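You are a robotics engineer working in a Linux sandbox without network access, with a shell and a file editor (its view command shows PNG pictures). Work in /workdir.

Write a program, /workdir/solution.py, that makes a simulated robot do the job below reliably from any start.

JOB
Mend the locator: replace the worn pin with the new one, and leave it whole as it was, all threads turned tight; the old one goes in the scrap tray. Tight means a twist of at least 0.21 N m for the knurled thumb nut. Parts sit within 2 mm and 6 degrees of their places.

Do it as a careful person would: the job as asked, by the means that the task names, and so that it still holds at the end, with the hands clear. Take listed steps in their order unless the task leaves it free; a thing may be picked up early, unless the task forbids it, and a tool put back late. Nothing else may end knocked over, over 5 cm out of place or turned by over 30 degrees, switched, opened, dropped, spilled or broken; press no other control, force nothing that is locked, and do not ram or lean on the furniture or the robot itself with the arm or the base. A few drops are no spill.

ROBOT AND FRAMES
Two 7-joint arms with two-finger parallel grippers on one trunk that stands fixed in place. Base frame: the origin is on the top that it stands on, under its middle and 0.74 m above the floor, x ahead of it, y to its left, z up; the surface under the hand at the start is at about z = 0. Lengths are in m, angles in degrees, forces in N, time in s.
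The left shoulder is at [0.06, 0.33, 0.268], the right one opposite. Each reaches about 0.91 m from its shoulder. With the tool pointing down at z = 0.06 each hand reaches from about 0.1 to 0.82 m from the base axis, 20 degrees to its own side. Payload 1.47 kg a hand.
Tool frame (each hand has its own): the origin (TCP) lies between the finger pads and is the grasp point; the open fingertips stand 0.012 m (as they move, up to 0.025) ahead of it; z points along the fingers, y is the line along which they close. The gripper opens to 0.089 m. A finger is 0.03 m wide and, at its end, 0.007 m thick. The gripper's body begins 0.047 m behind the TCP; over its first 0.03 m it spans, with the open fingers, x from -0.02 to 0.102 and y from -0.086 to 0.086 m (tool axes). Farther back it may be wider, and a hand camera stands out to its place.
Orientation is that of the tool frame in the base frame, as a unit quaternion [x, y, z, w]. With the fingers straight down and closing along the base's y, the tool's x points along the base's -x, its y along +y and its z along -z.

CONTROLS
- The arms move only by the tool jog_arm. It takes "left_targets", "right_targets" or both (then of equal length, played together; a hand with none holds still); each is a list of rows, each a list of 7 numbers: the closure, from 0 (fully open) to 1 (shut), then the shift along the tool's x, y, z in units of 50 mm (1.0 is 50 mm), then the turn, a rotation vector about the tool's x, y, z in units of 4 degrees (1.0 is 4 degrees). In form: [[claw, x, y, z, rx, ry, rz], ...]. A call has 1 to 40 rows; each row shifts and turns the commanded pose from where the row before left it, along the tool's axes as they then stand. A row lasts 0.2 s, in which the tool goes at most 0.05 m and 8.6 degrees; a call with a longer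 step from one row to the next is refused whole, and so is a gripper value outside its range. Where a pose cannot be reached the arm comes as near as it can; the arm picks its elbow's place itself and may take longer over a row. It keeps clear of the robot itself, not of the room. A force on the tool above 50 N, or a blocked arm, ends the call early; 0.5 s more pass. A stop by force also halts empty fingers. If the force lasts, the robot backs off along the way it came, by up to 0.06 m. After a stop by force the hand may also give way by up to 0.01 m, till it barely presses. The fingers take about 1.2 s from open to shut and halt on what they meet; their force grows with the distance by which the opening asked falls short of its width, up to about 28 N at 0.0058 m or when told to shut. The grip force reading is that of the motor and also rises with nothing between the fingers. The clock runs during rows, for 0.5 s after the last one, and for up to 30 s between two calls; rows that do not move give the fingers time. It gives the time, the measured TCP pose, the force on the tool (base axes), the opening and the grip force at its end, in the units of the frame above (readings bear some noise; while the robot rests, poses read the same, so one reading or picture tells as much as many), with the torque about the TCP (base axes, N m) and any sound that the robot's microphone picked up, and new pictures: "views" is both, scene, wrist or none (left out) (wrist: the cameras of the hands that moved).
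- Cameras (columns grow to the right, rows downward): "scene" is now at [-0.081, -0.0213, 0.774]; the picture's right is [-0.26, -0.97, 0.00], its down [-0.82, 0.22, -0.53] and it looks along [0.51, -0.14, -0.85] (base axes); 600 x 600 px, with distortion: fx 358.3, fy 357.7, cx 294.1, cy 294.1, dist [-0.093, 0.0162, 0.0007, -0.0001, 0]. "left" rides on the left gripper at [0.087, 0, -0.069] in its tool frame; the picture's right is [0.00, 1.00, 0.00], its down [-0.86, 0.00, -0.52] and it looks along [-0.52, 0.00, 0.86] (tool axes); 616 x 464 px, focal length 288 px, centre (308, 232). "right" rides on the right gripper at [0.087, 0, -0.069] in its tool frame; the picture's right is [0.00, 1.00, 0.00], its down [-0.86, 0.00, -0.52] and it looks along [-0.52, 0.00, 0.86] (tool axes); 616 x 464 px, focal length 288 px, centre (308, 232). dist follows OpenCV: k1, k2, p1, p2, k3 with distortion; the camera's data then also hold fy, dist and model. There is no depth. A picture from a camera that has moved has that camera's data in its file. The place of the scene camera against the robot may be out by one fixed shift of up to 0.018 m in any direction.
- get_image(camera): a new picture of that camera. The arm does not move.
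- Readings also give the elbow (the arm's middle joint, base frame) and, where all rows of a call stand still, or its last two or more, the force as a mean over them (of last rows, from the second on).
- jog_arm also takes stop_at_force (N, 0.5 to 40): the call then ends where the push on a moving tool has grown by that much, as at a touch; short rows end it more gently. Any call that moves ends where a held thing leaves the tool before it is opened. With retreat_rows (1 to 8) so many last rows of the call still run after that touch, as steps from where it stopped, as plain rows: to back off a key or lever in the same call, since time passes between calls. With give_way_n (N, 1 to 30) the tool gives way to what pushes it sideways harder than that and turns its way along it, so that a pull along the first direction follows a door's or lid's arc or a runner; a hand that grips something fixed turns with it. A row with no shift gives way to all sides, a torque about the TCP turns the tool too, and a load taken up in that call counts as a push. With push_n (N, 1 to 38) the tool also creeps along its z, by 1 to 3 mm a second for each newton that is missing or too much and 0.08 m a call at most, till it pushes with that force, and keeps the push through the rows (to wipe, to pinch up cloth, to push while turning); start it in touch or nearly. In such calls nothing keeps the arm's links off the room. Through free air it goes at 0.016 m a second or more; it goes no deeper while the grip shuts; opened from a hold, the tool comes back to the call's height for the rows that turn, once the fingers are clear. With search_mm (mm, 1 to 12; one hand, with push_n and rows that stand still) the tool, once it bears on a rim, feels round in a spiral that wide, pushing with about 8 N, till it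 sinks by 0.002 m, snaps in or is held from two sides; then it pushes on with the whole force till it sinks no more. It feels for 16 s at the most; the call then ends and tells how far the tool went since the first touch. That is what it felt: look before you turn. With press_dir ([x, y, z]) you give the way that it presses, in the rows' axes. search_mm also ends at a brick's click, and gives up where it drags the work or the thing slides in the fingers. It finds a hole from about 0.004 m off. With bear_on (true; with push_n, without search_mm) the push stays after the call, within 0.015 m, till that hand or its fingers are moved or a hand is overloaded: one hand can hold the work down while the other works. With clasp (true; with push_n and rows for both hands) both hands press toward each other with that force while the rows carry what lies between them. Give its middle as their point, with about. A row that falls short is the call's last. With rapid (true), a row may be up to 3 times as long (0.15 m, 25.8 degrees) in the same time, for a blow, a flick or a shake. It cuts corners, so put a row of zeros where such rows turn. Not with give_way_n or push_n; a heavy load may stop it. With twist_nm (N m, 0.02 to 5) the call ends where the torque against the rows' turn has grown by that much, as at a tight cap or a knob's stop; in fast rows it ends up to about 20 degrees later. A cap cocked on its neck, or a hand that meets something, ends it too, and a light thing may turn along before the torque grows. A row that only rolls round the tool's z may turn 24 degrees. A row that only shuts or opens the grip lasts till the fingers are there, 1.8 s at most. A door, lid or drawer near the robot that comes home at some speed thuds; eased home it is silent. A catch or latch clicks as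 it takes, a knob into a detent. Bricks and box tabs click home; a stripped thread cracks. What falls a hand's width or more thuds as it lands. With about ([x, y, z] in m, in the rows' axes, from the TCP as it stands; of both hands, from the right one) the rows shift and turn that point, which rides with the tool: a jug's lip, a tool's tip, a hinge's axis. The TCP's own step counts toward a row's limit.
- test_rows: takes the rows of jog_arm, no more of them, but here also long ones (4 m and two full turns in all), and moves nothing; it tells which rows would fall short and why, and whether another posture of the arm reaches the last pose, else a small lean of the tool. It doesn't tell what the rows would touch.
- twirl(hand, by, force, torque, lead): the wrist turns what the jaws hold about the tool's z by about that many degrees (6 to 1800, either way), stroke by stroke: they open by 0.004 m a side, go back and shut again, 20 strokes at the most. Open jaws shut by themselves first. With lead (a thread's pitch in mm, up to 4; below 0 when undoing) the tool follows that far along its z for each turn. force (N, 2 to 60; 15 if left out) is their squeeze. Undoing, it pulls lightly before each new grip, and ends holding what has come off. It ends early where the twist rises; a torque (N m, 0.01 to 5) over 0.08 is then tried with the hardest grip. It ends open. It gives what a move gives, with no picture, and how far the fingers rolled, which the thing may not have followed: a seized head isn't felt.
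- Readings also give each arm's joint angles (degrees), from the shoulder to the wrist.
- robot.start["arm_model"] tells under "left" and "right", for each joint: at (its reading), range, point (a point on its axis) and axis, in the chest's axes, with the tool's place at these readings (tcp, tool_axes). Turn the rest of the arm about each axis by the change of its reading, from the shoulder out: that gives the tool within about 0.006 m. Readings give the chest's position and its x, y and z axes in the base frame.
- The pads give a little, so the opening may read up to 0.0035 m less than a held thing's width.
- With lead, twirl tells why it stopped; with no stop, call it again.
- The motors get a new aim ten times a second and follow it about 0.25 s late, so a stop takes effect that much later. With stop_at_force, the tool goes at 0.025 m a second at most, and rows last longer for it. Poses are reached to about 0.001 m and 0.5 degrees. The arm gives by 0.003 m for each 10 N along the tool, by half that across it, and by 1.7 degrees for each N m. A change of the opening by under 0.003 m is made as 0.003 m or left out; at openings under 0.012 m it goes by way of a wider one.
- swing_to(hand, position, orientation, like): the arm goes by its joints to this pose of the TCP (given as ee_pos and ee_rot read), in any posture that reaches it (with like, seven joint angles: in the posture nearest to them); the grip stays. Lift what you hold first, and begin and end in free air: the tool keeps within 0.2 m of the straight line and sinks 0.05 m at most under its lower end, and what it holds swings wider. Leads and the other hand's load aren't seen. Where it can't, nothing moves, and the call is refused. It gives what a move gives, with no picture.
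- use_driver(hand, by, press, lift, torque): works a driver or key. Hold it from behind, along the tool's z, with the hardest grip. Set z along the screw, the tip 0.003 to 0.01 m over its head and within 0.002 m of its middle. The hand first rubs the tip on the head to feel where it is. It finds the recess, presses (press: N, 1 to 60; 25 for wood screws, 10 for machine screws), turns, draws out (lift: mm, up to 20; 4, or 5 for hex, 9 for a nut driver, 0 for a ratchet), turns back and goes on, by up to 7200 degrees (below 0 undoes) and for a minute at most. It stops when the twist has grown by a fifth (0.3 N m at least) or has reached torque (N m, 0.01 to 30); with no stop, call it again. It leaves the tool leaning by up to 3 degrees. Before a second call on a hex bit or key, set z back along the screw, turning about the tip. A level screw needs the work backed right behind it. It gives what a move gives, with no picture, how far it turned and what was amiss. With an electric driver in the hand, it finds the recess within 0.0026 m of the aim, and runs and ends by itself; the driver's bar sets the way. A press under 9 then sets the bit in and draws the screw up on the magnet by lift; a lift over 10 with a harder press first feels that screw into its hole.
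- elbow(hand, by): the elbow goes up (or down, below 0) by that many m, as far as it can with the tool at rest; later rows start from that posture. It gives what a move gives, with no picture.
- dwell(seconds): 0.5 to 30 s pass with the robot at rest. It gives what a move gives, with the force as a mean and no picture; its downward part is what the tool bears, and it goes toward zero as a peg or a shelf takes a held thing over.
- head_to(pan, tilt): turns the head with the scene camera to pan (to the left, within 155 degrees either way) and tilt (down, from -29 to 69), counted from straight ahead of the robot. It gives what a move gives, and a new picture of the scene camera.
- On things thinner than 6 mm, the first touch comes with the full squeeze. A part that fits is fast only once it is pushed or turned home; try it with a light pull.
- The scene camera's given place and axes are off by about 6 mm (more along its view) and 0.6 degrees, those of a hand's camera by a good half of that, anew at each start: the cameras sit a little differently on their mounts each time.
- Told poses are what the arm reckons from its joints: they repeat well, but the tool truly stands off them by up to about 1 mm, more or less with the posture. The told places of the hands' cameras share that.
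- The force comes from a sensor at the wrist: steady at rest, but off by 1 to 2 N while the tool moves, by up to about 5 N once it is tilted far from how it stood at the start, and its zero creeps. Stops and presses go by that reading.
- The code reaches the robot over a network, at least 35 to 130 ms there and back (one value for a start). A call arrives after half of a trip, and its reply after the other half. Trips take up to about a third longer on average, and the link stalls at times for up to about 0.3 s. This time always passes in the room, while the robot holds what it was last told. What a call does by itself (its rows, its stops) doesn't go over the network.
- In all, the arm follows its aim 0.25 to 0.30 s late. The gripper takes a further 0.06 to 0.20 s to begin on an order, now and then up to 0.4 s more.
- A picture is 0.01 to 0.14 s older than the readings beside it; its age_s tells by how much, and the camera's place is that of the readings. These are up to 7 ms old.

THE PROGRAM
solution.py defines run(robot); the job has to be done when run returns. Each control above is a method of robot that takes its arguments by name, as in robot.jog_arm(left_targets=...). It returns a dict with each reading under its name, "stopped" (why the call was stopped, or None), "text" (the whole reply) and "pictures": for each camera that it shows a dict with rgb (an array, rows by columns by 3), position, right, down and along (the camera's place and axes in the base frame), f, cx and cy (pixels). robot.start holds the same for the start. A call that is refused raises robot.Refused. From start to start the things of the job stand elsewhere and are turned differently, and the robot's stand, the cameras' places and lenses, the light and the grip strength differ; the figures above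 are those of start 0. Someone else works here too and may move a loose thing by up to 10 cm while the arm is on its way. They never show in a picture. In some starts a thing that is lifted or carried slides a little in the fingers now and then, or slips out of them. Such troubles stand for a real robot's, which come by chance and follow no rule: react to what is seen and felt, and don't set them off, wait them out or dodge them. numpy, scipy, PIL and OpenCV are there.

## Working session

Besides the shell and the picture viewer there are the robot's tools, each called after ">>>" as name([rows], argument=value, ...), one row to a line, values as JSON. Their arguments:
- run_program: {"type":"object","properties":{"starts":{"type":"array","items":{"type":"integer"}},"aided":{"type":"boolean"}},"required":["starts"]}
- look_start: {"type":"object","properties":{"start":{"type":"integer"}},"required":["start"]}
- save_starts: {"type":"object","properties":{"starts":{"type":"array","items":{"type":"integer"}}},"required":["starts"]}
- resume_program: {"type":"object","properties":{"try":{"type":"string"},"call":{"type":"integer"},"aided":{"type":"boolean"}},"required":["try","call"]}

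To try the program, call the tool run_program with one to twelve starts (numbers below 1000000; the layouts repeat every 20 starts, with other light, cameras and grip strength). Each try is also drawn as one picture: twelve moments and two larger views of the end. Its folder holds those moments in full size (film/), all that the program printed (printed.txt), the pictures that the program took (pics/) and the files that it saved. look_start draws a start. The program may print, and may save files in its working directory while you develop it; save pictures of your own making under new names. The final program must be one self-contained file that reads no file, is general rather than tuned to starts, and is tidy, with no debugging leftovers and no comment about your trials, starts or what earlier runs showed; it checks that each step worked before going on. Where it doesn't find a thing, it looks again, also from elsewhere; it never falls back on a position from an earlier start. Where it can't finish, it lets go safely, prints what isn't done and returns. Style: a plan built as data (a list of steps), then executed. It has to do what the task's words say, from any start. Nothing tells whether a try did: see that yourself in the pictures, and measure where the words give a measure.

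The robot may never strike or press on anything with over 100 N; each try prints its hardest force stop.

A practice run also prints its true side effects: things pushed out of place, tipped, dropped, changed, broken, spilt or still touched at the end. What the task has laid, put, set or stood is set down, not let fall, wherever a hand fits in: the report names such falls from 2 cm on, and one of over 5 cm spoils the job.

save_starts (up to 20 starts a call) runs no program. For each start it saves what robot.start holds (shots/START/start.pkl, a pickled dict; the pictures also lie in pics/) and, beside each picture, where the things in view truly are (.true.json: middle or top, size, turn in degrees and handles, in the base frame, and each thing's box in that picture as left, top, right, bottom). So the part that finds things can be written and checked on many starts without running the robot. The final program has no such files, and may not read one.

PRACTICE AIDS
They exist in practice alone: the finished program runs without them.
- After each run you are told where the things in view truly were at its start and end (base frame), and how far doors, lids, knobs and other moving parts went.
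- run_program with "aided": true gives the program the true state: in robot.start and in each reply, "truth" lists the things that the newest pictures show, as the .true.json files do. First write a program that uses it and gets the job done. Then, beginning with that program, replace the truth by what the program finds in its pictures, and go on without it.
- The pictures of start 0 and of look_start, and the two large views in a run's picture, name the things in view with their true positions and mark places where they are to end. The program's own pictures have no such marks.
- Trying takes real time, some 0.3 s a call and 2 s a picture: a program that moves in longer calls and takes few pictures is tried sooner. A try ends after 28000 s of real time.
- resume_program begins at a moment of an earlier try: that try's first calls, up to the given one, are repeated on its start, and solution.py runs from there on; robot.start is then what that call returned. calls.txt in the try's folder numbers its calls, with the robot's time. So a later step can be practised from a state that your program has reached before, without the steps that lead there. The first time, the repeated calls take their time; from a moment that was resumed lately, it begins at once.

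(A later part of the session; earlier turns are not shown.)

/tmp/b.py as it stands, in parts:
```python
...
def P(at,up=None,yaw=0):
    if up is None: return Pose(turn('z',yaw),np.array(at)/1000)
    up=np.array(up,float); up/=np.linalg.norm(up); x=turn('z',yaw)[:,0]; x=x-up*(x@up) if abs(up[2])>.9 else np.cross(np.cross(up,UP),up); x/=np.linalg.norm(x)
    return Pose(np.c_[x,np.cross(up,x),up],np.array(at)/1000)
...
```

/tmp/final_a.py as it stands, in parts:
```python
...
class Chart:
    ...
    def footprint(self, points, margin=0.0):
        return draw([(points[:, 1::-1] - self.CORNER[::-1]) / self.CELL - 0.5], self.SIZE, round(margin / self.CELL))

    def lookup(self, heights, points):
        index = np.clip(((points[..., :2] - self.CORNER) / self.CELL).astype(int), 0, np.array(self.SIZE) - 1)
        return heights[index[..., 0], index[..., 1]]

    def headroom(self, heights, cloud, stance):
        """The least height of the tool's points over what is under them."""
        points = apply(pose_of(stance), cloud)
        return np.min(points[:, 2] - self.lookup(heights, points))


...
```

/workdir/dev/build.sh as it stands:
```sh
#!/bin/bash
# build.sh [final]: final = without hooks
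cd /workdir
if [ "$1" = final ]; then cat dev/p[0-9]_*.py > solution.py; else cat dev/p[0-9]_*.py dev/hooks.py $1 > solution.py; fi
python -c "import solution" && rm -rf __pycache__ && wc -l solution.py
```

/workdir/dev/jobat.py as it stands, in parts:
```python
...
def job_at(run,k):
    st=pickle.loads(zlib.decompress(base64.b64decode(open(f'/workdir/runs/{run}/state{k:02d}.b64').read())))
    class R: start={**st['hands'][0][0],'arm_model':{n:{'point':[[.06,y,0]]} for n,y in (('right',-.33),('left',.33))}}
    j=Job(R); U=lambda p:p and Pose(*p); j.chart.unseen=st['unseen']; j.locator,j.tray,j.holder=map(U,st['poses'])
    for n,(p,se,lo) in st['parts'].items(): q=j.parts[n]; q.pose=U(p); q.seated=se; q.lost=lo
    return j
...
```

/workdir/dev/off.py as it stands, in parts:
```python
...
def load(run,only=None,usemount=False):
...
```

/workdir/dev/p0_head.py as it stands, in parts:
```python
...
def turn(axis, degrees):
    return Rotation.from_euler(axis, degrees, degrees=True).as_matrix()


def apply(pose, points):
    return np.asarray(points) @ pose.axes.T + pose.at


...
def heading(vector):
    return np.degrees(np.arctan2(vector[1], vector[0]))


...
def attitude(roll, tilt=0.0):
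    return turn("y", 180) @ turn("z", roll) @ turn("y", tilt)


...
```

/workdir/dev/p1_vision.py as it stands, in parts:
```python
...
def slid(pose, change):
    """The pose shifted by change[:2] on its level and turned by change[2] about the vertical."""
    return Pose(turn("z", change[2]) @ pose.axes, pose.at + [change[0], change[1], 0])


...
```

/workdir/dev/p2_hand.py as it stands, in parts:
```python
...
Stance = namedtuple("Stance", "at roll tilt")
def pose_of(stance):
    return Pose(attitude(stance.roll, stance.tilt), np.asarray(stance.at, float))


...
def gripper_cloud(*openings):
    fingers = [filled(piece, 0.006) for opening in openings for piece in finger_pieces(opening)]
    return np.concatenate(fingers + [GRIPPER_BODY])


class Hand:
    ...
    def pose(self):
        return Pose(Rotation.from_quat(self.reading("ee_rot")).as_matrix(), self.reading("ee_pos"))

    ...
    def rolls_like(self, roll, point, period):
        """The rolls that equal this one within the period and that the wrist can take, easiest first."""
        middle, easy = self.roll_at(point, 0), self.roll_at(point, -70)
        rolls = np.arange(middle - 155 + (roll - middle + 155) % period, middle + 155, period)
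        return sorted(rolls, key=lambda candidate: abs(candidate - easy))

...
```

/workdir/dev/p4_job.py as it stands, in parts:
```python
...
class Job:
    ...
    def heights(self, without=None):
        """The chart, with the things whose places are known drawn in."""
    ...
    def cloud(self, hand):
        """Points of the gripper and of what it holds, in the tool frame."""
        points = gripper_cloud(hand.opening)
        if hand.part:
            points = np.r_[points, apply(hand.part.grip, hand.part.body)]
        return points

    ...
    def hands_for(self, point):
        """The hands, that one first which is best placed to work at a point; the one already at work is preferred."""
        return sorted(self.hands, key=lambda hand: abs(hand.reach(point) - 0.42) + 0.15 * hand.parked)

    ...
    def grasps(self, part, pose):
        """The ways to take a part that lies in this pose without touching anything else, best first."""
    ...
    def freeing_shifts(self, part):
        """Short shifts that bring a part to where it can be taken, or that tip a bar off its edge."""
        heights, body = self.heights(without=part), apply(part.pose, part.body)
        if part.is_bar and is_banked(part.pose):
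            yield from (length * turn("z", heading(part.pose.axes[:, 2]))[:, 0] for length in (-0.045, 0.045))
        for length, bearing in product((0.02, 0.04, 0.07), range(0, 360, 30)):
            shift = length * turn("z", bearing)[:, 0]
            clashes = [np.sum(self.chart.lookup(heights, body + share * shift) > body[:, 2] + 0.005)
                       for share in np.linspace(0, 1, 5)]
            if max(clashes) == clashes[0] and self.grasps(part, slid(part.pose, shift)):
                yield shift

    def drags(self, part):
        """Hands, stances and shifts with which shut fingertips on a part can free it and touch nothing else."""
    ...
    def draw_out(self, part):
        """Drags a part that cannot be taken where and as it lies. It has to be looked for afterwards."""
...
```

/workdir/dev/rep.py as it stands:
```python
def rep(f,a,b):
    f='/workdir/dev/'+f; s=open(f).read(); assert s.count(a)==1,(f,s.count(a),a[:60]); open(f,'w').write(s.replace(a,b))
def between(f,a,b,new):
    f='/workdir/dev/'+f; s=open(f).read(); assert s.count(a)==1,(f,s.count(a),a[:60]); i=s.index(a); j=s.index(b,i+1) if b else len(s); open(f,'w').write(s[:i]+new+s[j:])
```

```bash
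cd /workdir && sed -n 381,760p dev/p4_job.py
```

```text
        part.lost, part.bad_grasps = not part.seated, []
        if not hand:
            raise Trouble(f"no hand can get at the {part.name}")

    def take(self, part):
        """Grips a part and lifts it clear."""
        hand, stance = self.approach(part)
        part.bad_grasps.append((hand.name, stance.roll, stance.tilt))
        hand.settle(stance._replace(at=at_height(stance.at, hand.aim.at[2])), 0.0008)
        if hand.feel(stance.at[2] - hand.aim.at[2], 5, 0.005) and hand.pose.at[2] > stance.at[2] + 0.003:
            raise Trouble(f"the fingers met something on their way to the {part.name}")
        hand.settle(stance, 0.0008)
        hand.open_to(0)
        if abs(hand.opening - part.width + 0.001) > 0.004:
            part.lost = True
            raise Trouble(f"the fingers did not close on the {part.name}")
        self.note_grip(hand, part, part.pose)
        lift = self.above(hand, hand.stance).at[2] - hand.aim.at[2]
        if hand.feel(lift, 20, 0.005):
            raise Trouble(f"the {part.name} sticks")
        part.seated = False
        self.check_grip(part)

    def note_grip(self, hand, part, pose):
        """Works out how a part that stood at this pose lies in the jaws that have just shut on it."""
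        grip = compose(invert(hand.pose), pose)
        if part.is_bar:
            across = grip.axes[:, 1] * np.sign(grip.axes[1, 1])
            squaring = np.degrees(np.cross(across, [0, 1, 0]))
        else:
            squaring = np.degrees(np.cross(grip.axes[:, 2], grip.axes[:, 2] * [1, 0, 1]))
        part.grip = nudged(grip, [0, -apply(grip, part.hold)[1], 0, *squaring], part.hold)
        part.hand, hand.part, part.bad_grasps = hand, part, []
        if not part.is_bar and not part.seated:
            part.grip, _ = held_pose(self.look(hand), part, fresh=True)

    def check_grip(self, part):
        """Makes sure that the part is still held, and measures how it has slid; False if that is not seen well."""
        if part.hand.opening < part.width - 0.006:
            raise Trouble(f"the {part.name} slipped out of the fingers")
        grip, share = held_pose(self.look(part.hand), part)
        is_clear = share > (0.75 if part.is_nut else part.clarity)
        if is_clear:
            part.grip = grip
        return is_clear

    def insist_on_grip(self, part):
        if not self.check_grip(part):
            self.set_down(part)
            part.lost = True
            raise Trouble(f"the {part.name} did not sit properly in the fingers")

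    def stance_for(self, part, point, roll, tilt):
        """The stance that brings the held part's foot over the point, and its lowest edge to the point's height."""
        pose = compose(Pose(attitude(roll, tilt), np.zeros(3)), part.grip)
        return Stance(point - at_height(pose.at, apply(pose, part.corners)[:, 2].min()), roll, tilt)

    def foot(self, part):
        """The height of the held part's lowest edge."""
        return apply(compose(part.hand.pose, part.grip), part.corners)[:, 2].min()

    def let_go(self, part):
        hand = part.hand
        part.pose, part.hand, hand.part = compose(hand.pose, part.grip), None, None
        hand.open_to(part.width + (0.007 if part.is_nut and part.seated else 0.016))
        hand.glide(self.above(hand, hand.stance), step=0.015)

    def free_spots(self, part):
        """Places on the table with room for the part and the hand, best first."""
        hand, heights, cells = part.hand, self.heights(), self.chart.cells
        room = ndimage.distance_transform_edt(heights < 0.002) * Chart.CELL - np.abs(part.corners[:, :2]).max()
        space = ndimage.distance_transform_edt(heights < 0.06) * Chart.CELL
        brink = ndimage.distance_transform_edt(~self.chart.beside_table()) * Chart.CELL
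        score = (2 * np.minimum(space, 0.21) + 3 * np.minimum(room, 0.06) + 1.5 * np.minimum(brink, 0.12)
                 - 0.25 * np.linalg.norm(cells - self.locator.at[:2], axis=-1)
                 - 3 * np.maximum(np.abs(hand.reach(cells) - 0.44) - 0.12, 0))
        score[room < 0.015] = -np.inf
        for _ in range(20):
            best = np.unravel_index(score.argmax(), score.shape)
            if np.isfinite(score[best]):
                yield np.r_[cells[best], 0]
            score[np.linalg.norm(cells - cells[best], axis=-1) < 0.05] = -np.inf

    def landing(self, part, stances):
        """The first of the stances for leaving the part that is clear and in reach."""
        heights = ndimage.maximum_filter(self.heights(), 3)
        for stance in stances:
            if (self.chart.headroom(heights, GRIPPER_BODY, stance) > 0.002
                    and self.can_get_to(part.hand, raised(stance, 0.003))):
                return stance
        raise Trouble(f"there is no place to leave the {part.name}")

    def lower(self, part, level):
        """Lowers the held part until it or the fingers touch, and lets go."""
        self.check_grip(part)
        part.hand.feel(level - 0.012 - self.foot(part), 3)
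        if self.foot(part) > level + 0.014:
            raise Trouble(f"something is in the way under the {part.name}")
        self.let_go(part)
        part.pose = laid(part, part.pose, level)

    def set_down(self, part, swing=0):
        """Leaves the held part on a free place of the table, as near to upright as it can, turned by about `swing`."""
        hand, spots = part.hand, list(self.free_spots(part))
        tilts = [tilt for _, tilt in self.resting_tilts(part, part.grip) if tilt >= TABLE_TILTS[0]] + [0]
        stance = self.landing(part, (
            self.stance_for(part, point, roll, tilt) for tilt, point in product(tilts, spots) for roll in
            sorted(hand.rolls_like(hand.roll, point, 45), key=lambda roll: abs(wrap(roll - hand.roll - swing)))))
        self.travel(hand, raised(stance, 0.015))
        self.lower(part, 0.0)
        part.lost = not self.confirm(self.look(hand), part)

    def fetch(self, part):
        """Ends with the part held so that it can be fitted; rights it on the table if need be."""
        for swing in (0, 0, 180, 90, -90):
            if not part.hand:
                self.take(part)
            lack, tilt = (self.resting_tilts(part, part.grip) + [(1, 0)])[0]
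            aside, slant = (0.012, 6) if part.is_bar else (0.002, 3)
            if lack == 0 and (part.is_pin or abs(apply(part.grip, part.hold)[0]) < aside and abs(tilt) < slant):
                return tilt
            self.set_down(part, swing)
        raise Trouble(f"the {part.name} could not be taken squarely")

    # ------------------------------------------------------------ nuts

    def grip_nut(self, nut, wrist):
        """Grips a nut on its stud; gives the hand, and the twist that its wrist read with the jaws still open."""
        hand = self.hands_for(self.locator.at)[0]
        axis = apply(hand.locator, nut.seat.at)
        stance = Stance(at_height(axis, STROKE_Z), hand.roll_at(axis, wrist), 0)
        hand.open_to(STROKE_OPENING)
        if np.linalg.norm(hand.aim.at - stance.at) > 0.01:
            self.travel(hand, raised(stance, 0.045)._replace(roll=hand.roll_at(axis, -60)))
            hand.twist(stance.roll - hand.roll)
            hand.settle(raised(stance, 0.025))
            if hand.feel(-0.025, 5):
                raise Trouble(f"the fingers met something on their way to the {nut.name}")
        else:
            hand.twist(stance.roll - hand.roll)
        hand.settle(stance, 0.0008)
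        idle = hand.reading("torque")[2]
        hand.open_to(0)
        if abs(hand.opening - nut.width + 0.001) > 0.004:
            raise Trouble(f"the fingers did not close on the {nut.name}")
        return hand, idle

    def comes_off(self, hand, level):
        """Pulls lightly on the gripped nut, which the tool holds at about this level."""
        hand.glide(raised(hand.stance, level + 0.003 - hand.aim.at[2]), step=0.002)
        return hand.pose.at[2] > level + 0.0018

    def unscrew(self, nut):
        """Turns a nut off its stud, and ends holding it."""
        for _ in range(14):
            hand, _ = self.grip_nut(nut, STROKE / 2)
            level = hand.pose.at[2] + PITCH * STROKE / 360
            if hand.twist(-STROKE, -PITCH * STROKE / 360):
                raise Trouble(f"the {nut.name} does not turn")
            if self.comes_off(hand, level):
                axis = apply(hand.locator, nut.seat.at)
                self.note_grip(hand, nut, placed(*axis[:2], THREAD_START + hand.pose.at[2] - level))
                nut.seated = False
                hand.glide(raised(hand.stance, 0.012), step=0.004)
                hand.twist(hand.roll_at(axis, -70) - hand.roll)
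                hand.glide(self.above(hand, hand.stance))
                self.check_grip(nut)
                return
        raise Trouble(f"the {nut.name} does not come off")

    def start_nut(self, nut):
        """Sets a held nut on its stud and turns until the thread has caught."""
        hand = nut.hand
        axis = apply(hand.locator, nut.seat.at)
        roll = hand.roll_at(axis, -STROKE / 2)
        self.travel(hand, self.above(hand, self.stance_for(nut, at_height(axis, STUD_TOP), roll, 0)))
        for attempt in range(3):
            self.insist_on_grip(nut)
            hand.settle(self.stance_for(nut, at_height(axis, STUD_TOP + 0.003), roll, 0))
            hand.feel(THREAD_START - 0.008 - self.foot(nut), 2.5, 0.002)
            if attempt or self.foot(nut) > STUD_TOP - 0.001:
                hand.grope()
            level = hand.pose.at[2] - PITCH * STROKE / 360
            hand.glide(raised(hand.stance, -0.001))
            hand.twist(STROKE, PITCH * STROKE / 360, twist_nm=0.15)
            if not self.comes_off(hand, level):
                nut.pose, nut.seated, nut.hand, hand.part = compose(self.locator, nut.seat), True, None, None
                return hand.open_to(STROKE_OPENING)
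            hand.glide(raised(hand.stance, 0.015), step=0.005)
            hand.twist(roll - hand.roll)
        self.set_down(nut)
        raise Trouble(f"the {nut.name} does not catch on its thread")

    def run_down(self, nut):
        """Turns a nut down its stud, stroke by stroke, until the twist rises."""
        for _ in range(14):
            hand, _ = self.grip_nut(nut, -STROKE / 2)
            if hand.twist(STROKE, PITCH * STROKE / 360, twist_nm=0.1):
                return
        raise Trouble(f"the {nut.name} does not draw tight")

    def tighten(self, nut):
        """Turns a nut on in small steps until the wrist, at rest, feels a firm twist; less will do if the jaws slip."""
        (hand, idle), twist = self.grip_nut(nut, -70), 0.0
        for wanted in [FIRM] * 22 + [TIGHT + 0.05] * 14:
            hand.twist(5 if twist < 0.12 else 3)
            twist = hand.reading("torque")[2] - idle
            if twist >= wanted:
                break
        hand.open_to(STROKE_OPENING)
        hand.glide(raised(hand.stance, 0.045), step=0.015)
        if twist < wanted:
            raise Trouble(f"the {nut.name} is not tight")
        if self.rise(hand, nut) > 0.002:
            self.unscrew(nut)
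            raise Trouble(f"the {nut.name} jammed before it was down")

    # ------------------------------------------------------------ steps

    def take_off(self, name):
        """Takes a part off the locator and leaves it on the table."""
        part = self.parts[name]
        if part.lost:
            self.search(part)
        if part.seated and part.is_nut:
            self.unscrew(part)
        elif not part.hand and self.chart.lookup(self.heights(without=part), apply(part.pose, part.body)).any():
            self.take(part)
        if part.hand:
            self.set_down(part)

    def scrap(self, name):
        """Lays a pin in the scrap tray, unless it is seen to lie there."""
        pin = self.parts[name]
        if pin.hand or pin.seated or not self.shows_in_tray(pin):
            self.hover_over_tray(pin, self.fetch(pin))
            self.lower(pin, TRAY_FLOOR)
            if not self.shows_in_tray(pin):
                raise Trouble(f"the {pin.name} is not seen in the tray")

    def hover_over_tray(self, pin, tilt):
        """Brings the middle of the held pin over that of the tray, along the tray if there is room for the hand."""
        hand = pin.hand
        for _ in range(4):
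            tray = self.tray
            rolls = [roll for askew in (0, 30, -30, 60, -60, 90)
                     for roll in hand.rolls_like(askew - heading(tray.axes[:, 0]), tray.at, 180)]
            halves = [attitude(roll, tilt) @ pin.grip.axes[:, 2] * [0.045, 0.045, 0] for roll in rolls]
            stance = self.landing(pin, (self.stance_for(pin, at_height(tray.at, TRAY_FLOOR) - half, roll, tilt)
                                        for roll, half in zip(rolls, halves)))
            self.travel(hand, self.above(hand, stance, 0.04))
            hover = hand.aim
            self.find_tray(hand)
            if hand.aim is hover and np.abs(apply(self.tray, TRAY_INSIDE) - apply(tray, TRAY_INSIDE)).max() < 0.005:
                return
        raise Trouble("the scrap tray is not where it seemed to be")

    def shows_in_tray(self, pin):
        """Whether a dark patch of the pin's size shows on the tray's floor; if not, the pin counts as lost."""
        hand = self.hands_for(self.tray.at)[0]
        for wrist in (-70, -140, 20):
            stance = Stance(at_height(self.tray.at, 0.16), hand.roll_at(self.tray.at, wrist), 0)
            self.travel(hand, self.above(hand, stance))
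            if 0.04 < self.find_tray(hand).share_of("dark", Shape("dark", [TRAY_INSIDE]), self.tray) < 0.2:
                return True
        pin.lost = True
        return False

    def put_on(self, name):
        """Fits the pin, the plate or the block."""
        part = self.parts[name]
        if part.lost:
            self.search(part)
        if not part.seated:
            stance = self.hover_over_seat(part, self.fetch(part))
            self.insist_on_grip(part)
            tilt = self.resting_tilts(part, part.grip)[0][1]
            rim = at_height(compose(part.hand.locator, part.seat).at, PIN_TOP if part.is_bar else POST_TOP)
            part.hand.settle(self.stance_for(part, rim + 0.003 * UP, stance.roll, tilt))
            self.slide_home(part)
            part.seated = True
            self.let_go(part)
            part.pose = compose(self.locator, part.seat)
        self.check_seat(part)

    def hover_over_seat(self, part, tilt):
        """Brings a held part over the locator, a bar the way round that it was if the arm allows."""
        hand = part.hand
        seat = compose(hand.locator, part.seat)
        if part.is_bar:
            length = attitude(0, tilt) @ part.grip.axes[:, 0]
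            rolls = [roll for half in (0, 180) for roll in
                     hand.rolls_like(half + heading(length) - heading(seat.axes[:, 0]), seat.at, 360)]
        else:
            rolls = hand.rolls_like(-heading(seat.axes[:, 0]), seat.at, 180 if abs(tilt) < 6 else 30)
        stance = self.landing(part, (self.stance_for(part, seat.at + 0.002 * UP, roll, tilt) for roll in rolls))
        self.travel(hand, self.above(hand, stance, 0.012))
        return stance

    def slide_home(self, part):
        """Eases the held part down to its seat, groping for the way wherever it catches."""
        hand, level = part.hand, part.seat.at[2]
        hand.feel(level - 0.003 - self.foot(part), 4)
        for _ in range(3):
            if self.foot(part) > level + 0.0018:
                hand.grope()
        if self.foot(part) > level + 0.0018:
            raise Trouble(f"the {part.name} does not go right down")

    def screw_on(self, name):
        """Screws a nut on and tightens it; one that has been tightened before is only tried again."""
        nut = self.parts[name]
        if not nut.seated:
            self.fetch(nut)
            self.start_nut(nut)
        if nut not in self.tightened:
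            self.run_down(nut)
        self.tightened.discard(nut)
        self.tighten(nut)
        self.tightened.add(nut)

    def rise(self, hand, part):
        """How far a part on the locator stands over its seat; looks again from other sides if it is not seen well."""
        seat = compose(hand.locator, part.seat)
        others = [(other.shape, compose(hand.locator, other.seat)) for other in self.parts.values()
                  if other.seated and other is not part]
        rises = []
        for wrist in (None, -120, -20, 80):
            if wrist or np.linalg.norm((hand.aim.at - seat.at)[:2]) > 0.05:
                self.travel(hand, Stance(at_height(seat.at, 0.21), hand.roll_at(seat.at, wrist or -70), 0))
            rise, share = seated_rise(self.look(hand), part, seat, others)
            if share > 0.4:
                if abs(rise) < 0.002:
                    return rise
                rises.append(rise)
        if not rises:
            raise Trouble(f"the {part.name} is not seen on the locator")
        return np.median(rises)

    def check_seat(self, part):
        if abs(self.rise(self.hands_for(self.locator.at)[0], part)) > 0.002:
            raise Trouble(f"the {part.name} does not sit down in its place")

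    def withdraw(self):
        for hand in self.hands:
            self.park(hand)

    def give_up(self):
        """Leaves on the table whatever is still held, and takes the hands clear."""
        self.recover()
        self.empty_hands()
        self.withdraw()

    def recover(self):
        """After trouble: notes what has been lost, and gets the hands clear."""
        for hand in self.hands:
            part = hand.part
            if part and hand.opening < part.width - 0.006:
                part.pose, part.hand, hand.part = compose(hand.pose, part.grip), None, None
                part.lost, part.seated = True, False
            if not hand.parked:
                if not hand.part and hand.closure > 0.9:
                    hand.open_to(hand.opening + 0.008)
                hand.feel(self.above(hand, hand.stance).at[2] - hand.aim.at[2], 20)

    def empty_hands(self):
        for hand in self.hands:
            if hand.part:
                self.set_down(hand.part)
```

```bash
cd /workdir && cat dev/hooks.py dev/drops.py dev/resume.sh dev/log.sh dev/ev.sh dev/jobat.py /tmp/b.py dev/rep.py
```

```text
# ======== DEV HOOKS
import json as _json, sys as _sys, time as _time
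np.set_printoptions(precision=4, suppress=True, linewidth=200)
_f=lambda v,k=1:'('+' '.join(f'{x:.{k}f}' for x in v)+')'
_T=[0]; _TR={}
def _log(*a):
    with open('moves.txt','a') as o: print(f'[{_T[0]:.0f}]',*a,file=o)
def _who(k=3):
    fr=_sys._getframe(2); out=[]
    while fr and len(out)<k:
        n=fr.f_code.co_name
        if n=='carry_out': break
        if n not in ('jog','follow','glide','look','<lambda>','<genexpr>') and n[0]!='_': out.append(n)
        fr=fr.f_back
    return '<'.join(out)
def _jog(s,rows,_j=Hand.jog,**kw):
    st='EXC'
    try:
        st=_j(s,rows,**kw); return st
    finally:
        r=s.reply; n=s.name; _T[0]=r['time']
        _log(f"{_who()} {n[0]} {_f(s.pose.at*1000)} r{wrap(90-heading(s.pose.axes[:,1])):.1f} t{np.degrees(np.arctan2(s.pose.axes[2,0],-s.pose.axes[2,2])):.1f} F{_f(r[n+'_force'])} T{r[n+'_torque'][2]:.2f} w{s.opening*1000:.1f} q{_f(r[n+'_joint angles'],0)} {str(r['stopped'] or '')[:32]} {' '.join(l[:80] for l in r['text'].splitlines() if 'sound' in l or 'heard' in l)}")
Hand.jog=_jog
_n=[0]
def _look(s):
    r=s.robot.get_image(camera=s.name); p=r['pictures'][s.name]; _n[0]+=1
    v=View(s.camera,p,s.pose.at,s.opening); v.number=_n[0]; v.truth=r.get('truth')
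    cv2.imwrite(f'v{_n[0]:03d}.png',np.ascontiguousarray(p['rgb'][...,::-1]))
    held=s.part and dict(name=s.part.name,axes=s.part.grip.axes.tolist(),at=s.part.grip.at.tolist())
    with open('views.jsonl','a') as o:
        print(_json.dumps(dict(n=_n[0],who=_who(),hand=s.name,time=_T[0],at=list(s.pose.at),opening=s.opening,mount=list(s.camera.mount),held=held,loc=s.locator and [*s.locator.at,heading(s.locator.axes[:,0])],pic={k:(np.asarray(x).tolist()) for k,x in p.items() if k!='rgb'},truth=r.get('truth'))),file=o)
    _log(f"VIEW {_n[0]} {_who()}")
    return v
Hand.look=_look
def _can(s,st,_c=Hand.can_follow):
    ok=_c(s,st)
    if not ok: _log('CANNOT',s.name,_f(np.hstack(st[-1]),3),_who())
    return ok
Hand.can_follow=_can
def _err(view,part,pose):
    key={'brass':'pin' if part.is_pin else 'nut','blue':'plate','dark':'worn','grey':'block'}[part.shape.colour]
    if key=='pin': key='new pin'
    c=apply(pose,[0,0,part.corners[:,2].max()/2]); ts=[t for t in (view.truth or []) if key in t['name']]
    if not ts: return ''
    t=min(ts,key=lambda t:np.linalg.norm(t['centre']-c))
    return f"ERR{_f((c-t['centre'])*1000)} yaw{wrap(heading(pose.axes[:,0])-t['yaw'],180):.1f} ttilt{t.get('tilt')}"
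_ps=lambda p:f"{_f(p.at*1000)} yaw{heading(p.axes[:,0]):.1f} up{_f(p.axes[:,2],2)}"
def held_pose(view,part,_h=held_pose,**k):
    g,sh=_h(view,part,**k); u=g.axes[:,2]
    _log(f"HELD {part.name} {sh:.2f} d{_f((apply(g,part.hold)-apply(part.grip,part.hold))*1000)} hold{_f(apply(g,part.hold)*1000)} lean{np.degrees(np.arctan2(u[0],-u[2])):.1f}",_err(view,part,compose(view.tool,g)))
    return g,sh
def _confirm(s,view,part,_c=Job.confirm):
    b=part.pose; ok=_c(s,view,part); _log(f"CONFIRM {part.name} {ok} ov{view.overlap(part.shape,part.pose):.2f} sh{_SH[0]:.2f} d{_f((part.pose.at-b.at)*1000)} {_ps(part.pose)}",_err(view,part,part.pose)); return ok
Job.confirm=_confirm
_SH=[0]
def fit(*a,_fit=fit,**k):
    r=_fit(*a,**k); _SH[0]=r[1]; return r
def seated_rise(view,part,seat,others,_s=seated_rise):
    r=_s(view,part,seat,others); _log(f"SEAT {part.name} rise{r[0]*1000:.1f} sh{r[1]:.2f}",_err(view,part,seat)); return r
def calibrate(views,rough,_c=calibrate):
    r=_c(views,rough); _log('CAL',f'{r.score:.2f}',_ps(r.pose),_f(views[0].camera.mount*[1,1,1,1e3,1e3,1e3],2)); return r
def measure(views,part,point,levels,vac,_m=measure):
    r=_m(views,part,point,levels,vac); _log('MEASURE',part.name,_f(point*1000),_f(np.array(levels)*1000,0),r.pose and f'{r.score:.2f} {_ps(r.pose)} {_err(views[-1],part,r.pose)}'); return r
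def _tray(s,view,rough,_c=Job.confirm_tray):
    ok=_c(s,view,rough); _log('TRAY',ok,f'{_SH[0]:.2f}',s.tray and _ps(s.tray)); return ok
Job.confirm_tray=_tray
def carry_out(job,step,_c=carry_out):
    if step not in PLAN: return _c(job,step)
    if PLAN.index(step)<_FROM[0]: return True
    _log('=====',step.aim,'calls',_CALLS[0]); _dump(job,PLAN.index(step)); ok=_c(job,step)
    cv2.imwrite(f'chart{PLAN.index(step):02d}.png',cv2.applyColorMap((job.heights()/.28*255).clip(0,255).astype(np.uint8),cv2.COLORMAP_JET)[::-1,::-1].copy())
    return ok
def _init(s,m,_i=Trouble.__init__): _i(s,m); _log('TROUBLE',m)
Trouble.__init__=_init
import pickle as _pk, zlib as _z, base64 as _b
_FROM=[0]; _CALLS=[0]; _STATE=[None]
class _R:
    def __init__(s,r): s._r=r; s.start=r.start; s.Refused=r.Refused
    def __getattr__(s,n):
        f=getattr(s._r,n)
        def g(**k): _CALLS[0]+=1; return f(**k)
        return g
_P=lambda p:p and tuple(p); _U=lambda p:p and Pose(*p)
def _dump(j,k):
    st=dict(k=k,calls=_CALLS[0],unseen=j.chart.unseen,poses=[_P(p) for p in (j.locator,j.tray,j.holder)],
      hands=[(h.reply|{'pictures':None},h.shoulder,h.camera.mount,h.camera.table,_P(h.locator),h.parked,h.closure,h.roll,h.tilt,_P(h.aim)) for h in j.hands],
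      parts={n:(_P(p.pose),p.seated,p.lost) for n,p in j.parts.items()})
    open(f'state{k:02d}.b64','wb').write(_b.b64encode(_z.compress(_pk.dumps(st))))
def _jinit(j,robot,_i=Job.__init__):
    st=_STATE[0] and _pk.loads(_z.decompress(_b.b64decode(_STATE[0])))
    robot=_R(robot)
    if st:
        robot.start={**st['hands'][0][0],'arm_model':{n:{'point':[[.06,y,0]]} for n,y in (('right',-.33),('left',.33))}}
    _i(j,robot)
    if st:
        _FROM[0]=st['k']; _CALLS[0]=st['calls']; j.chart.unseen=st['unseen']; j.locator,j.tray,j.holder=map(_U,st['poses'])
        for h,v in zip(j.hands,st['hands']):
            h.reply,h.shoulder,h.camera.mount,h.camera.table,l,h.parked,h.closure,h.roll,h.tilt,a=v; h.locator=_U(l); h.aim=_U(a)
        for n,(p,se,lo) in st['parts'].items(): q=j.parts[n]; q.pose=_U(p); q.seated=se; q.lost=lo
Job.__init__=_jinit

# ======== DEV: induced drops
_RNG=[None]; _EP={'part':None,'n':0,'at':None,'drops':0}
def _djog(s,rows,_j=Hand.jog,**kw):
    if _RNG[0] is None: _RNG[0]=np.random.default_rng(int(np.asarray(s.robot.start['pictures']['scene']['rgb']).sum()) if s.robot.start.get('pictures') else 1)
    if not s.part:
        if not s.parked and _EP['part'] and not _EP['part'].hand: _EP['part']=None
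        return _j(s,rows,**kw)
    if _EP['part'] is not s.part:
        _EP.update(part=s.part,n=0,at=_RNG[0].integers(3,38) if _RNG[0].random()<(.42 if _EP['drops']<4 else 0) else None)
    if 'push_n' in kw or 'twist_nm' in kw or not any(np.abs(r[1:4]).max()>.03 for r in map(np.array,rows)): return _j(s,rows,**kw)
    k=None if _EP['at'] is None else _EP['at']-_EP['n']; _EP['n']+=len(rows)
    if k is None or k>=len(rows): return _j(s,rows,**kw)
    _EP['at']=None; _EP['drops']+=1; c=1-(s.part.width+.008)/FULL_OPENING
    rows=[list(r) for r in rows[:k+4]]
    for r in rows[k:]: r[0]=c
    _j(s,rows); _j(s,[[c,0,0,0,0,0,0]]*3); _j(s,[[1.,0,0,0,0,0,0]]); s.adopt_pose()
    _log('DROPPED',s.part.name,_f(s.pose.at*1000,0),_who(4)); raise Trouble(f'(induced) drop of {s.part.name}')
Hand.jog=_djog
#!/bin/bash
# resume.sh RUN STEP : builds solution.py that goes on from that step; prints the call number
cd /workdir; f=runs/$1/state$(printf %02d $2).b64
echo "_STATE[0]='$(cat $f)'" > /tmp/state.py; dev/build.sh "/tmp/state.py $3"
python -c "
import pickle,zlib,base64;print('call',pickle.loads(zlib.decompress(base64.b64decode(open('$f').read())))['calls'])"
#!/bin/bash
# log.sh RUN FROM_PATTERN N [q]: compact log
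if [ "$4" = q ]; then f='cat'; else f="sed s/.q(.*)//"; fi
awk "/$2/,0" /workdir/runs/$1/moves.txt | grep -v "^\[[0-9]*\] settle<" | $f | cut -c1-190 | head -${3:-40}
#!/bin/bash
# ev.sh RUN FROM N: events only
awk "/$2/,0" /workdir/runs/$1/moves.txt | grep -E "=====|TROUBLE|DROPPED|CANNOT|HELD|CONFIRM|SEAT|MEASURE|TRAY|heard|find_middle.*XX" | sed 's/ q(.*)//; s/np.float64//g' | cut -c1-170 | head -${3:-40}
exec(open('/workdir/dev/off.py').read())
import pickle,zlib,base64
def job_at(run,k):
    st=pickle.loads(zlib.decompress(base64.b64decode(open(f'/workdir/runs/{run}/state{k:02d}.b64').read())))
    class R: start={**st['hands'][0][0],'arm_model':{n:{'point':[[.06,y,0]]} for n,y in (('right',-.33),('left',.33))}}
    j=Job(R); U=lambda p:p and Pose(*p); j.chart.unseen=st['unseen']; j.locator,j.tray,j.holder=map(U,st['poses'])
    for n,(p,se,lo) in st['parts'].items(): q=j.parts[n]; q.pose=U(p); q.seated=se; q.lost=lo
    return j
if __name__=='__main__':
  j=job_at('024_start140',8); p=j.parts['rest block']; print(p.pose.at,heading(p.pose.axes[:,0]),len(j.grasps(p)))
  t=time.time()
  for h,a,b in islice(j.shoves(p),5): print(h.name,a.at*1000,a.roll,a.tilt,(b.at-a.at)*1000)
  p.pose=Pose(turn('z',30)@turn('x',132),np.array([.3,-.2,.027]))
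  for h,a,b in islice(j.shoves(p),3): print(h.name,a.at*1000,a.roll,a.tilt,(b.at-a.at)*1000,p.pose.axes[:,2])
  print(time.time()-t)
__name__='x'
exec(open('/workdir/dev/jobat.py').read())
def P(at,up=None,yaw=0):
    if up is None: return Pose(turn('z',yaw),np.array(at)/1000)
    up=np.array(up,float); up/=np.linalg.norm(up); x=turn('z',yaw)[:,0]; x=x-up*(x@up) if abs(up[2])>.9 else np.cross(np.cross(up,UP),up); x/=np.linalg.norm(x)
    return Pose(np.c_[x,np.cross(up,x),up],np.array(at)/1000)
for run,k,name,pose in (('026_start137',9,'first nut',P((312.6,-210,6.1),(-.22,-.7,.68))),('026_start144',6,'new pin',P((385,-76.9,12.4),(-.3,.95,-.06))),('026_start147',1,'first nut',P((315.1,-223.5,6.1),(.26,-.68,.68))),('026_start148',3,'rest block',P((334.9,-303.3,20),(.08,-.28,.96),-74.5)),('024_start140',8,'rest block',P((457,-59,0),None,147))):
    j=job_at(run,k); p=j.parts[name]; p.pose=pose; p.seated=False; p.lost=False; t=time.time()
    g=j.grasps(p,pose); print(run,len(g),[(x.hand.name,round(x.stance.roll),x.stance.tilt,round(x.opening-p.width,3)) for x in g[:3]],'%.1fs'%(time.time()-t))
    print('   ',[(h.name,round(s.roll),s.tilt,np.round(d*1000)) for h,s,d in islice(j.drags(p),3)],'%.1fs'%(time.time()-t))
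def rep(f,a,b):
    f='/workdir/dev/'+f; s=open(f).read(); assert s.count(a)==1,(f,s.count(a),a[:60]); open(f,'w').write(s.replace(a,b))
def between(f,a,b,new):
    f='/workdir/dev/'+f; s=open(f).read(); assert s.count(a)==1,(f,s.count(a),a[:60]); i=s.index(a); j=s.index(b,i+1) if b else len(s); open(f,'w').write(s[:i]+new+s[j:])
```

```bash
cd /workdir && cat > /tmp/b2.py <<'EOF'
src=open('/tmp/b.py').read().split('for run,k,name')[0]
exec(src)
j=job_at('026_start144',6); p=j.parts['new pin']; pose=P((385,-76.9,12.4),(-.3,.95,-.06)); p.pose=pose; p.seated=False; p.lost=False
print('loc',j.locator.at,heading(j.locator.axes[:,0]),'tray',j.tray.at,'holder',j.holder.at)
for n,q in j.parts.items(): print(n,q.pose.at,q.seated)
H=j.heights(without=p)
img=cv2.applyColorMap((H/.28*255).clip(0,255).astype(np.uint8),cv2.COLORMAP_JET)
img[j.chart.footprint(apply(pose,p.corners))]=255
cv2.imwrite('/tmp/m.png',cv2.resize(img[::-1,::-1],None,fx=3,fy=3,interpolation=0))
body=apply(pose,p.body)
for L in (.02,.04,.07,.1,.13):
  out=[]
  for b in range(0,360,30):
    shift=L*turn('z',b)[:,0]
    cl=[np.sum(j.chart.lookup(H,body+s*shift)>body[:,2]+.005) for s in np.linspace(0,1,5)]
    out.append((b,max(cl)==cl[0],len(j.grasps(p,slid(pose,shift)))))
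  print(L,out)
EOF
python /tmp/b2.py
```

```text
loc [0.28 0.   0.  ] 89.89583577960411 tray [ 0.44 -0.27 -0.  ] holder [0.34 0.2  0.  ]
first nut [ 0.3  -0.12  0.  ] False
second nut [ 0.41 -0.09  0.01] False
rest block [ 0.37 -0.45  0.  ] False
keeper plate [ 0.42 -0.6   0.  ] False
worn pin [ 0.43 -0.31  0.01] False
new pin [ 0.39 -0.08  0.01] False
0.02 [(0, np.True_, 0), (30, np.True_, 0), (60, np.True_, 0), (90, np.True_, 0), (120, np.True_, 0), (150, np.False_, 0), (180, np.False_, 0), (210, np.False_, 0), (240, np.True_, 0), (270, np.True_, 0), (300, np.False_, 0), (330, np.False_, 0)]
0.04 [(0, np.False_, 0), (30, np.False_, 0), (60, np.True_, 0), (90, np.True_, 0), (120, np.False_, 0), (150, np.False_, 0), (180, np.False_, 0), (210, np.False_, 0), (240, np.False_, 0), (270, np.True_, 0), (300, np.False_, 0), (330, np.False_, 0)]
0.07 [(0, np.False_, 0), (30, np.False_, 0), (60, np.False_, 0), (90, np.True_, 0), (120, np.False_, 0), (150, np.False_, 0), (180, np.False_, 0), (210, np.False_, 0), (240, np.False_, 0), (270, np.True_, 0), (300, np.False_, 0), (330, np.False_, 0)]
0.1 [(0, np.False_, 0), (30, np.False_, 0), (60, np.False_, 0), (90, np.True_, 0), (120, np.False_, 0), (150, np.False_, 0), (180, np.False_, 0), (210, np.False_, 0), (240, np.False_, 0), (270, np.True_, 4), (300, np.False_, 0), (330, np.False_, 0)]
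0.13 [(0, np.False_, 0), (30, np.False_, 0), (60, np.False_, 0), (90, np.True_, 0), (120, np.False_, 0), (150, np.False_, 0), (180, np.False_, 0), (210, np.False_, 0), (240, np.False_, 0), (270, np.True_, 10), (300, np.False_, 2), (330, np.False_, 0)]
```

View /tmp/m.png

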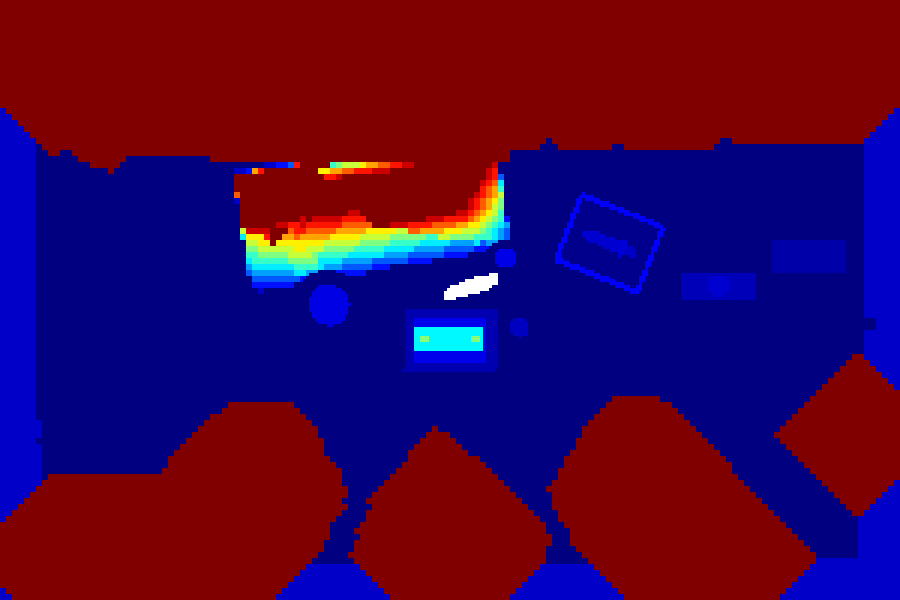

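```bash
cd /workdir && python - <<'EOF'
exec(open('dev/rep.py').read())
rep('p4_job.py','''product((0.02, 0.04, 0.07), range(0, 360, 30)):''','''product((0.02, 0.04, 0.07, 0.10, 0.14), range(0, 360, 30)):''')
rep('p4_job.py','''                       for share in np.linspace(0, 1, 5)]
            if max''','''                       for share in np.linspace(0, 1, 9)]
            if max''')
rep('p4_job.py','''for share in np.linspace(0, 1, 5)]
                    if min(''','''for share in np.linspace(0, 1, 9)]
                    if min(''')
rep('p4_job.py','''"""Short shifts that bring''','''"""Shifts, shortest first, that bring''')
EOF
dev/build.sh dev/drops.py; python /tmp/b.py
```

```text
1648 solution.py
026_start137 12 [('right', 2, 0, 0.02), ('right', 182, 0, 0.02), ('left', 2, 0, 0.02)] 0.2s
    [('right', 90, 0, array([ 0., 20.,  0.])), ('right', 60, 0, array([ 0., 20.,  0.])), ('right', 120, 0, array([ 0., 20.,  0.]))] 0.3s
026_start144 0 [] 0.0s
    [] 0.6s
026_start147 141 [('right', 69, 15, 0.009), ('right', 69, 30, 0.009), ('right', 249, -15, 0.009)] 0.2s
    [('right', 120, 0, array([-17.,  10.,   0.])), ('right', 30, 0, array([-17.,  10.,   0.])), ('right', 150, 0, array([-17.,  10.,   0.]))] 0.4s
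026_start148 15 [('right', 254, 0, 0.009), ('right', 74, 0, 0.009), ('right', 254, 15, 0.009)] 0.0s
    [('right', 120, 0, array([-17.,  10.,   0.])), ('right', 90, 0, array([-17.,  10.,   0.])), ('right', 60, 0, array([-17.,  10.,   0.]))] 0.1s
024_start140 0 [] 0.0s
    [('right', 0, -25, array([ -0., -20.,   0.])), ('left', -30, -25, array([ -0., -20.,   0.])), ('left', 0, -25, array([ -0., -20.,   0.]))] 0.7s
```

```bash
cd /workdir && cat > /tmp/b3.py <<'EOF'
src=open('/tmp/b.py').read().split('for run,k,name')[0]
exec(src)
j=job_at('026_start144',6); p=j.parts['new pin']; pose=P((385,-76.9,12.4),(-.3,.95,-.06)); p.pose=pose; p.seated=False; p.lost=False
H=j.heights(without=p); cloud=gripper_cloud(0); middle=apply(p.pose,p.body.mean(axis=0)); print(middle)
res=[]
for shift in j.freeing_shifts(p):
  print(shift)
  for tilt,roll in product((0,-12,12,-25,25,45),range(0,360,15)):
    tool = cloud @ attitude(roll, tilt).T
    tip = tool[tool[:, 2] < tool[:, 2].min() + 0.001].mean(axis=0)
    stroke = [Stance(middle - tip + share * shift, roll, tilt) for share in np.linspace(0, 1, 9)]
    hs=[j.chart.headroom(H, cloud, s) for s in stroke]; k=int(np.argmin(hs))
    pts=apply(pose_of(stroke[k]),cloud); w=np.argmin(pts[:,2]-j.chart.lookup(H,pts))
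    res.append((min(hs),tilt,roll,shift.round(2),k,cloud[w].round(3),pts[w].round(3)))
for r in sorted(res,key=lambda r:-r[0])[:8]: print(r)
EOF
python /tmp/b3.py
```

```text
[ 0.37 -0.03  0.01]
[-0.  -0.1  0. ]
[-0.   -0.14  0.  ]
(np.float64(-0.03705682785256323), 25, 180, array([-0. , -0.1,  0. ]), 0, array([ 0.11, -0.04, -0.04]), array([0.45, 0.01, 0.12]))
(np.float64(-0.03705682785256323), 25, 180, array([-0.  , -0.14,  0.  ]), 0, array([ 0.11, -0.04, -0.04]), array([0.45, 0.01, 0.12]))
(np.float64(-0.045287377713556703), 12, 0, array([-0. , -0.1,  0. ]), 0, array([ 0.09, -0.01, -0.04]), array([ 0.29, -0.04,  0.1 ]))
(np.float64(-0.045287377713556703), 12, 15, array([-0. , -0.1,  0. ]), 0, array([ 0.09, -0.03, -0.04]), array([ 0.28, -0.04,  0.1 ]))
(np.float64(-0.045287377713556703), 12, 345, array([-0. , -0.1,  0. ]), 0, array([ 0.09,  0.02, -0.04]), array([ 0.29, -0.04,  0.1 ]))
(np.float64(-0.045287377713556703), 12, 0, array([-0.  , -0.14,  0.  ]), 0, array([ 0.09, -0.01, -0.04]), array([ 0.29, -0.04,  0.1 ]))
(np.float64(-0.045287377713556703), 12, 15, array([-0.  , -0.14,  0.  ]), 0, array([ 0.09, -0.03, -0.04]), array([ 0.28, -0.04,  0.1 ]))
(np.float64(-0.045287377713556703), 12, 345, array([-0.  , -0.14,  0.  ]), 0, array([ 0.09,  0.02, -0.04]), array([ 0.29, -0.04,  0.1 ]))
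```

View /workdir/start0/pics/000_scene.png

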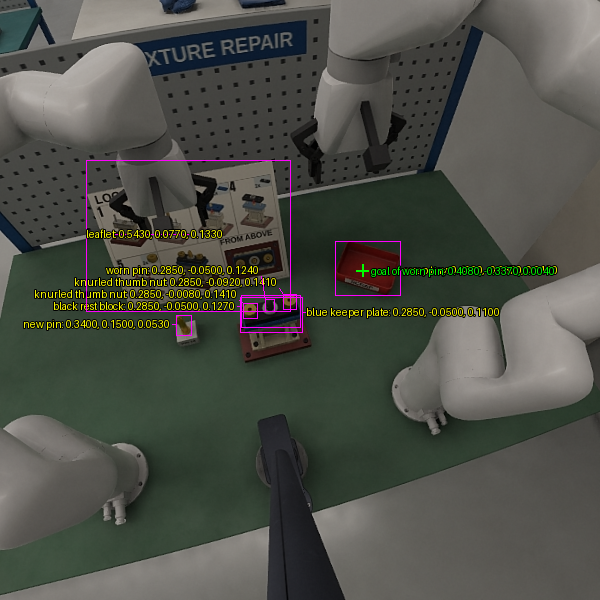

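```bash
cd /workdir && ls shots/4/ shots/4/pics; python -c "
import json,glob
for f in glob.glob('shots/4/**/*scene*.true.json',recursive=True):
    d=json.load(open(f))
    for t in (d if isinstance(d,list) else d.get('things',d)): print(t)
"
```

```text
shots/4/:
pics
start.pkl

shots/4/pics:
000_left.json
000_left.png
000_left.true.json
000_right.json
000_right.png
000_right.true.json
000_scene.json
000_scene.png
000_scene.true.json
{'name': 'new pin', 'centre': [0.34, 0.2, 0.053], 'size': [0.022, 0.022, 0.09], 'yaw': -90.0, 'tilt': 0, 'foot_top_z': [0.008, 0.098], 'box': [179, 317, 193, 336]}
{'name': 'blue keeper plate', 'centre': [0.285, 0.0, 0.11], 'size': [0.124, 0.05, 0.012], 'yaw': -90.0, 'tilt': 0, 'foot_top_z': [0.104, 0.116], 'box': [238, 310, 294, 339]}
{'name': 'black rest block', 'centre': [0.285, 0.0, 0.127], 'size': [0.116, 0.042, 0.022], 'yaw': -90.0, 'tilt': 0, 'foot_top_z': [0.116, 0.138], 'box': [239, 308, 292, 335]}
{'name': 'knurled thumb nut', 'centre': [0.285, 0.042, 0.141], 'size': [0.028, 0.028, 0.018], 'yaw': -90.0, 'tilt': 0, 'foot_top_z': [0.132, 0.15], 'box': [239, 313, 252, 327]}
{'name': 'knurled thumb nut', 'centre': [0.285, -0.042, 0.141], 'size': [0.028, 0.028, 0.018], 'yaw': -90.0, 'tilt': 0, 'foot_top_z': [0.132, 0.15], 'box': [277, 308, 290, 321]}
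{'name': 'worn pin', 'centre': [0.285, 0.0, 0.124], 'size': [0.022, 0.022, 0.09], 'yaw': -90.0, 'tilt': 0, 'foot_top_z': [0.079, 0.169], 'box': [260, 310, 269, 322]}
{'name': 'loc scrap', 'top': [0.444, -0.267, 0.004], 'size': [0.144, 0.114], 'yaw': -112.0}
{'name': 'leaflet', 'centre': [0.499, 0.129, 0.133], 'size': [0.42, 0.193, 0.265], 'yaw': -80.0, 'tilt': 0, 'foot_top_z': [0.0, 0.265], 'box': [98, 181, 296, 333]}
{'name': 'scrap tray', 'centre': [0.444, -0.267, 0.018], 'size': [0.15, 0.12, 0.035], 'yaw': -112.0, 'tilt': 0, 'foot_top_z': [0.0, 0.035], 'box': [327, 254, 385, 302]}
```

```bash
cd /workdir && python - <<'EOF'
exec(open('dev/rep.py').read())
between('p4_job.py','    def drags(self, part):','    def draw_out(','''    def drags(self, part):
        """Hands, stances and shifts with which shut fingertips on a part can free it and touch nothing else."""
        heights, cloud = self.heights(without=part), gripper_cloud(0)
        length = np.array([0.04, 0, 0] if part.is_bar else [0, 0, 0.03 * part.is_pin])
        touches = np.unique(apply(part.pose, part.body.mean(axis=0) + np.outer((-1, 0, 1), length)), axis=0)
        for shift in self.freeing_shifts(part):
            touches = sorted(touches, key=lambda touch: -touch @ shift)
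            for touch, tilt, hand in product(touches, (0, -25, 25, 45, -45), self.hands_for(touches[0])):
                for roll in hand.rolls_like(0, touch, 30):
                    tool = cloud @ attitude(roll, tilt).T
                    tip = tool[tool[:, 2] < tool[:, 2].min() + 0.001].mean(axis=0)
                    stroke = [Stance(touch - tip + share * shift, roll, tilt) for share in np.linspace(0, 1, 9)]
                    if all(self.chart.headroom(heights, cloud, stance) > 0 for stance in stroke):
                        yield hand, stroke[0], shift

''')
EOF
dev/build.sh dev/drops.py; python /tmp/b.py
```

```text
1650 solution.py
026_start137 12 [('right', 2, 0, 0.02), ('right', 182, 0, 0.02), ('left', 2, 0, 0.02)] 0.2s
    [('right', 90, 0, array([ 0., 20.,  0.])), ('right', 60, 0, array([ 0., 20.,  0.])), ('right', 120, 0, array([ 0., 20.,  0.]))] 0.4s
026_start144 0 [] 0.0s
    [('left', -30, 0, array([  -0., -100.,    0.])), ('left', -30, 0, array([  -0., -140.,    0.]))] 0.5s
026_start147 141 [('right', 69, 15, 0.009), ('right', 69, 30, 0.009), ('right', 249, -15, 0.009)] 0.2s
    [('right', 120, 0, array([-17.,  10.,   0.])), ('right', 30, 0, array([-17.,  10.,   0.])), ('right', 150, 0, array([-17.,  10.,   0.]))] 0.4s
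026_start148 15 [('right', 254, 0, 0.009), ('right', 74, 0, 0.009), ('right', 254, 15, 0.009)] 0.0s
    [('right', 90, 0, array([-17.,  10.,   0.])), ('right', 120, 0, array([-17.,  10.,   0.])), ('right', 60, 0, array([-17.,  10.,   0.]))] 0.1s
024_start140 0 [] 0.0s
    [('right', 90, 45, array([-20.,   0.,   0.])), ('left', -270, 45, array([-20.,   0.,   0.])), ('right', 90, -45, array([-20.,   0.,   0.]))] 0.2s
```

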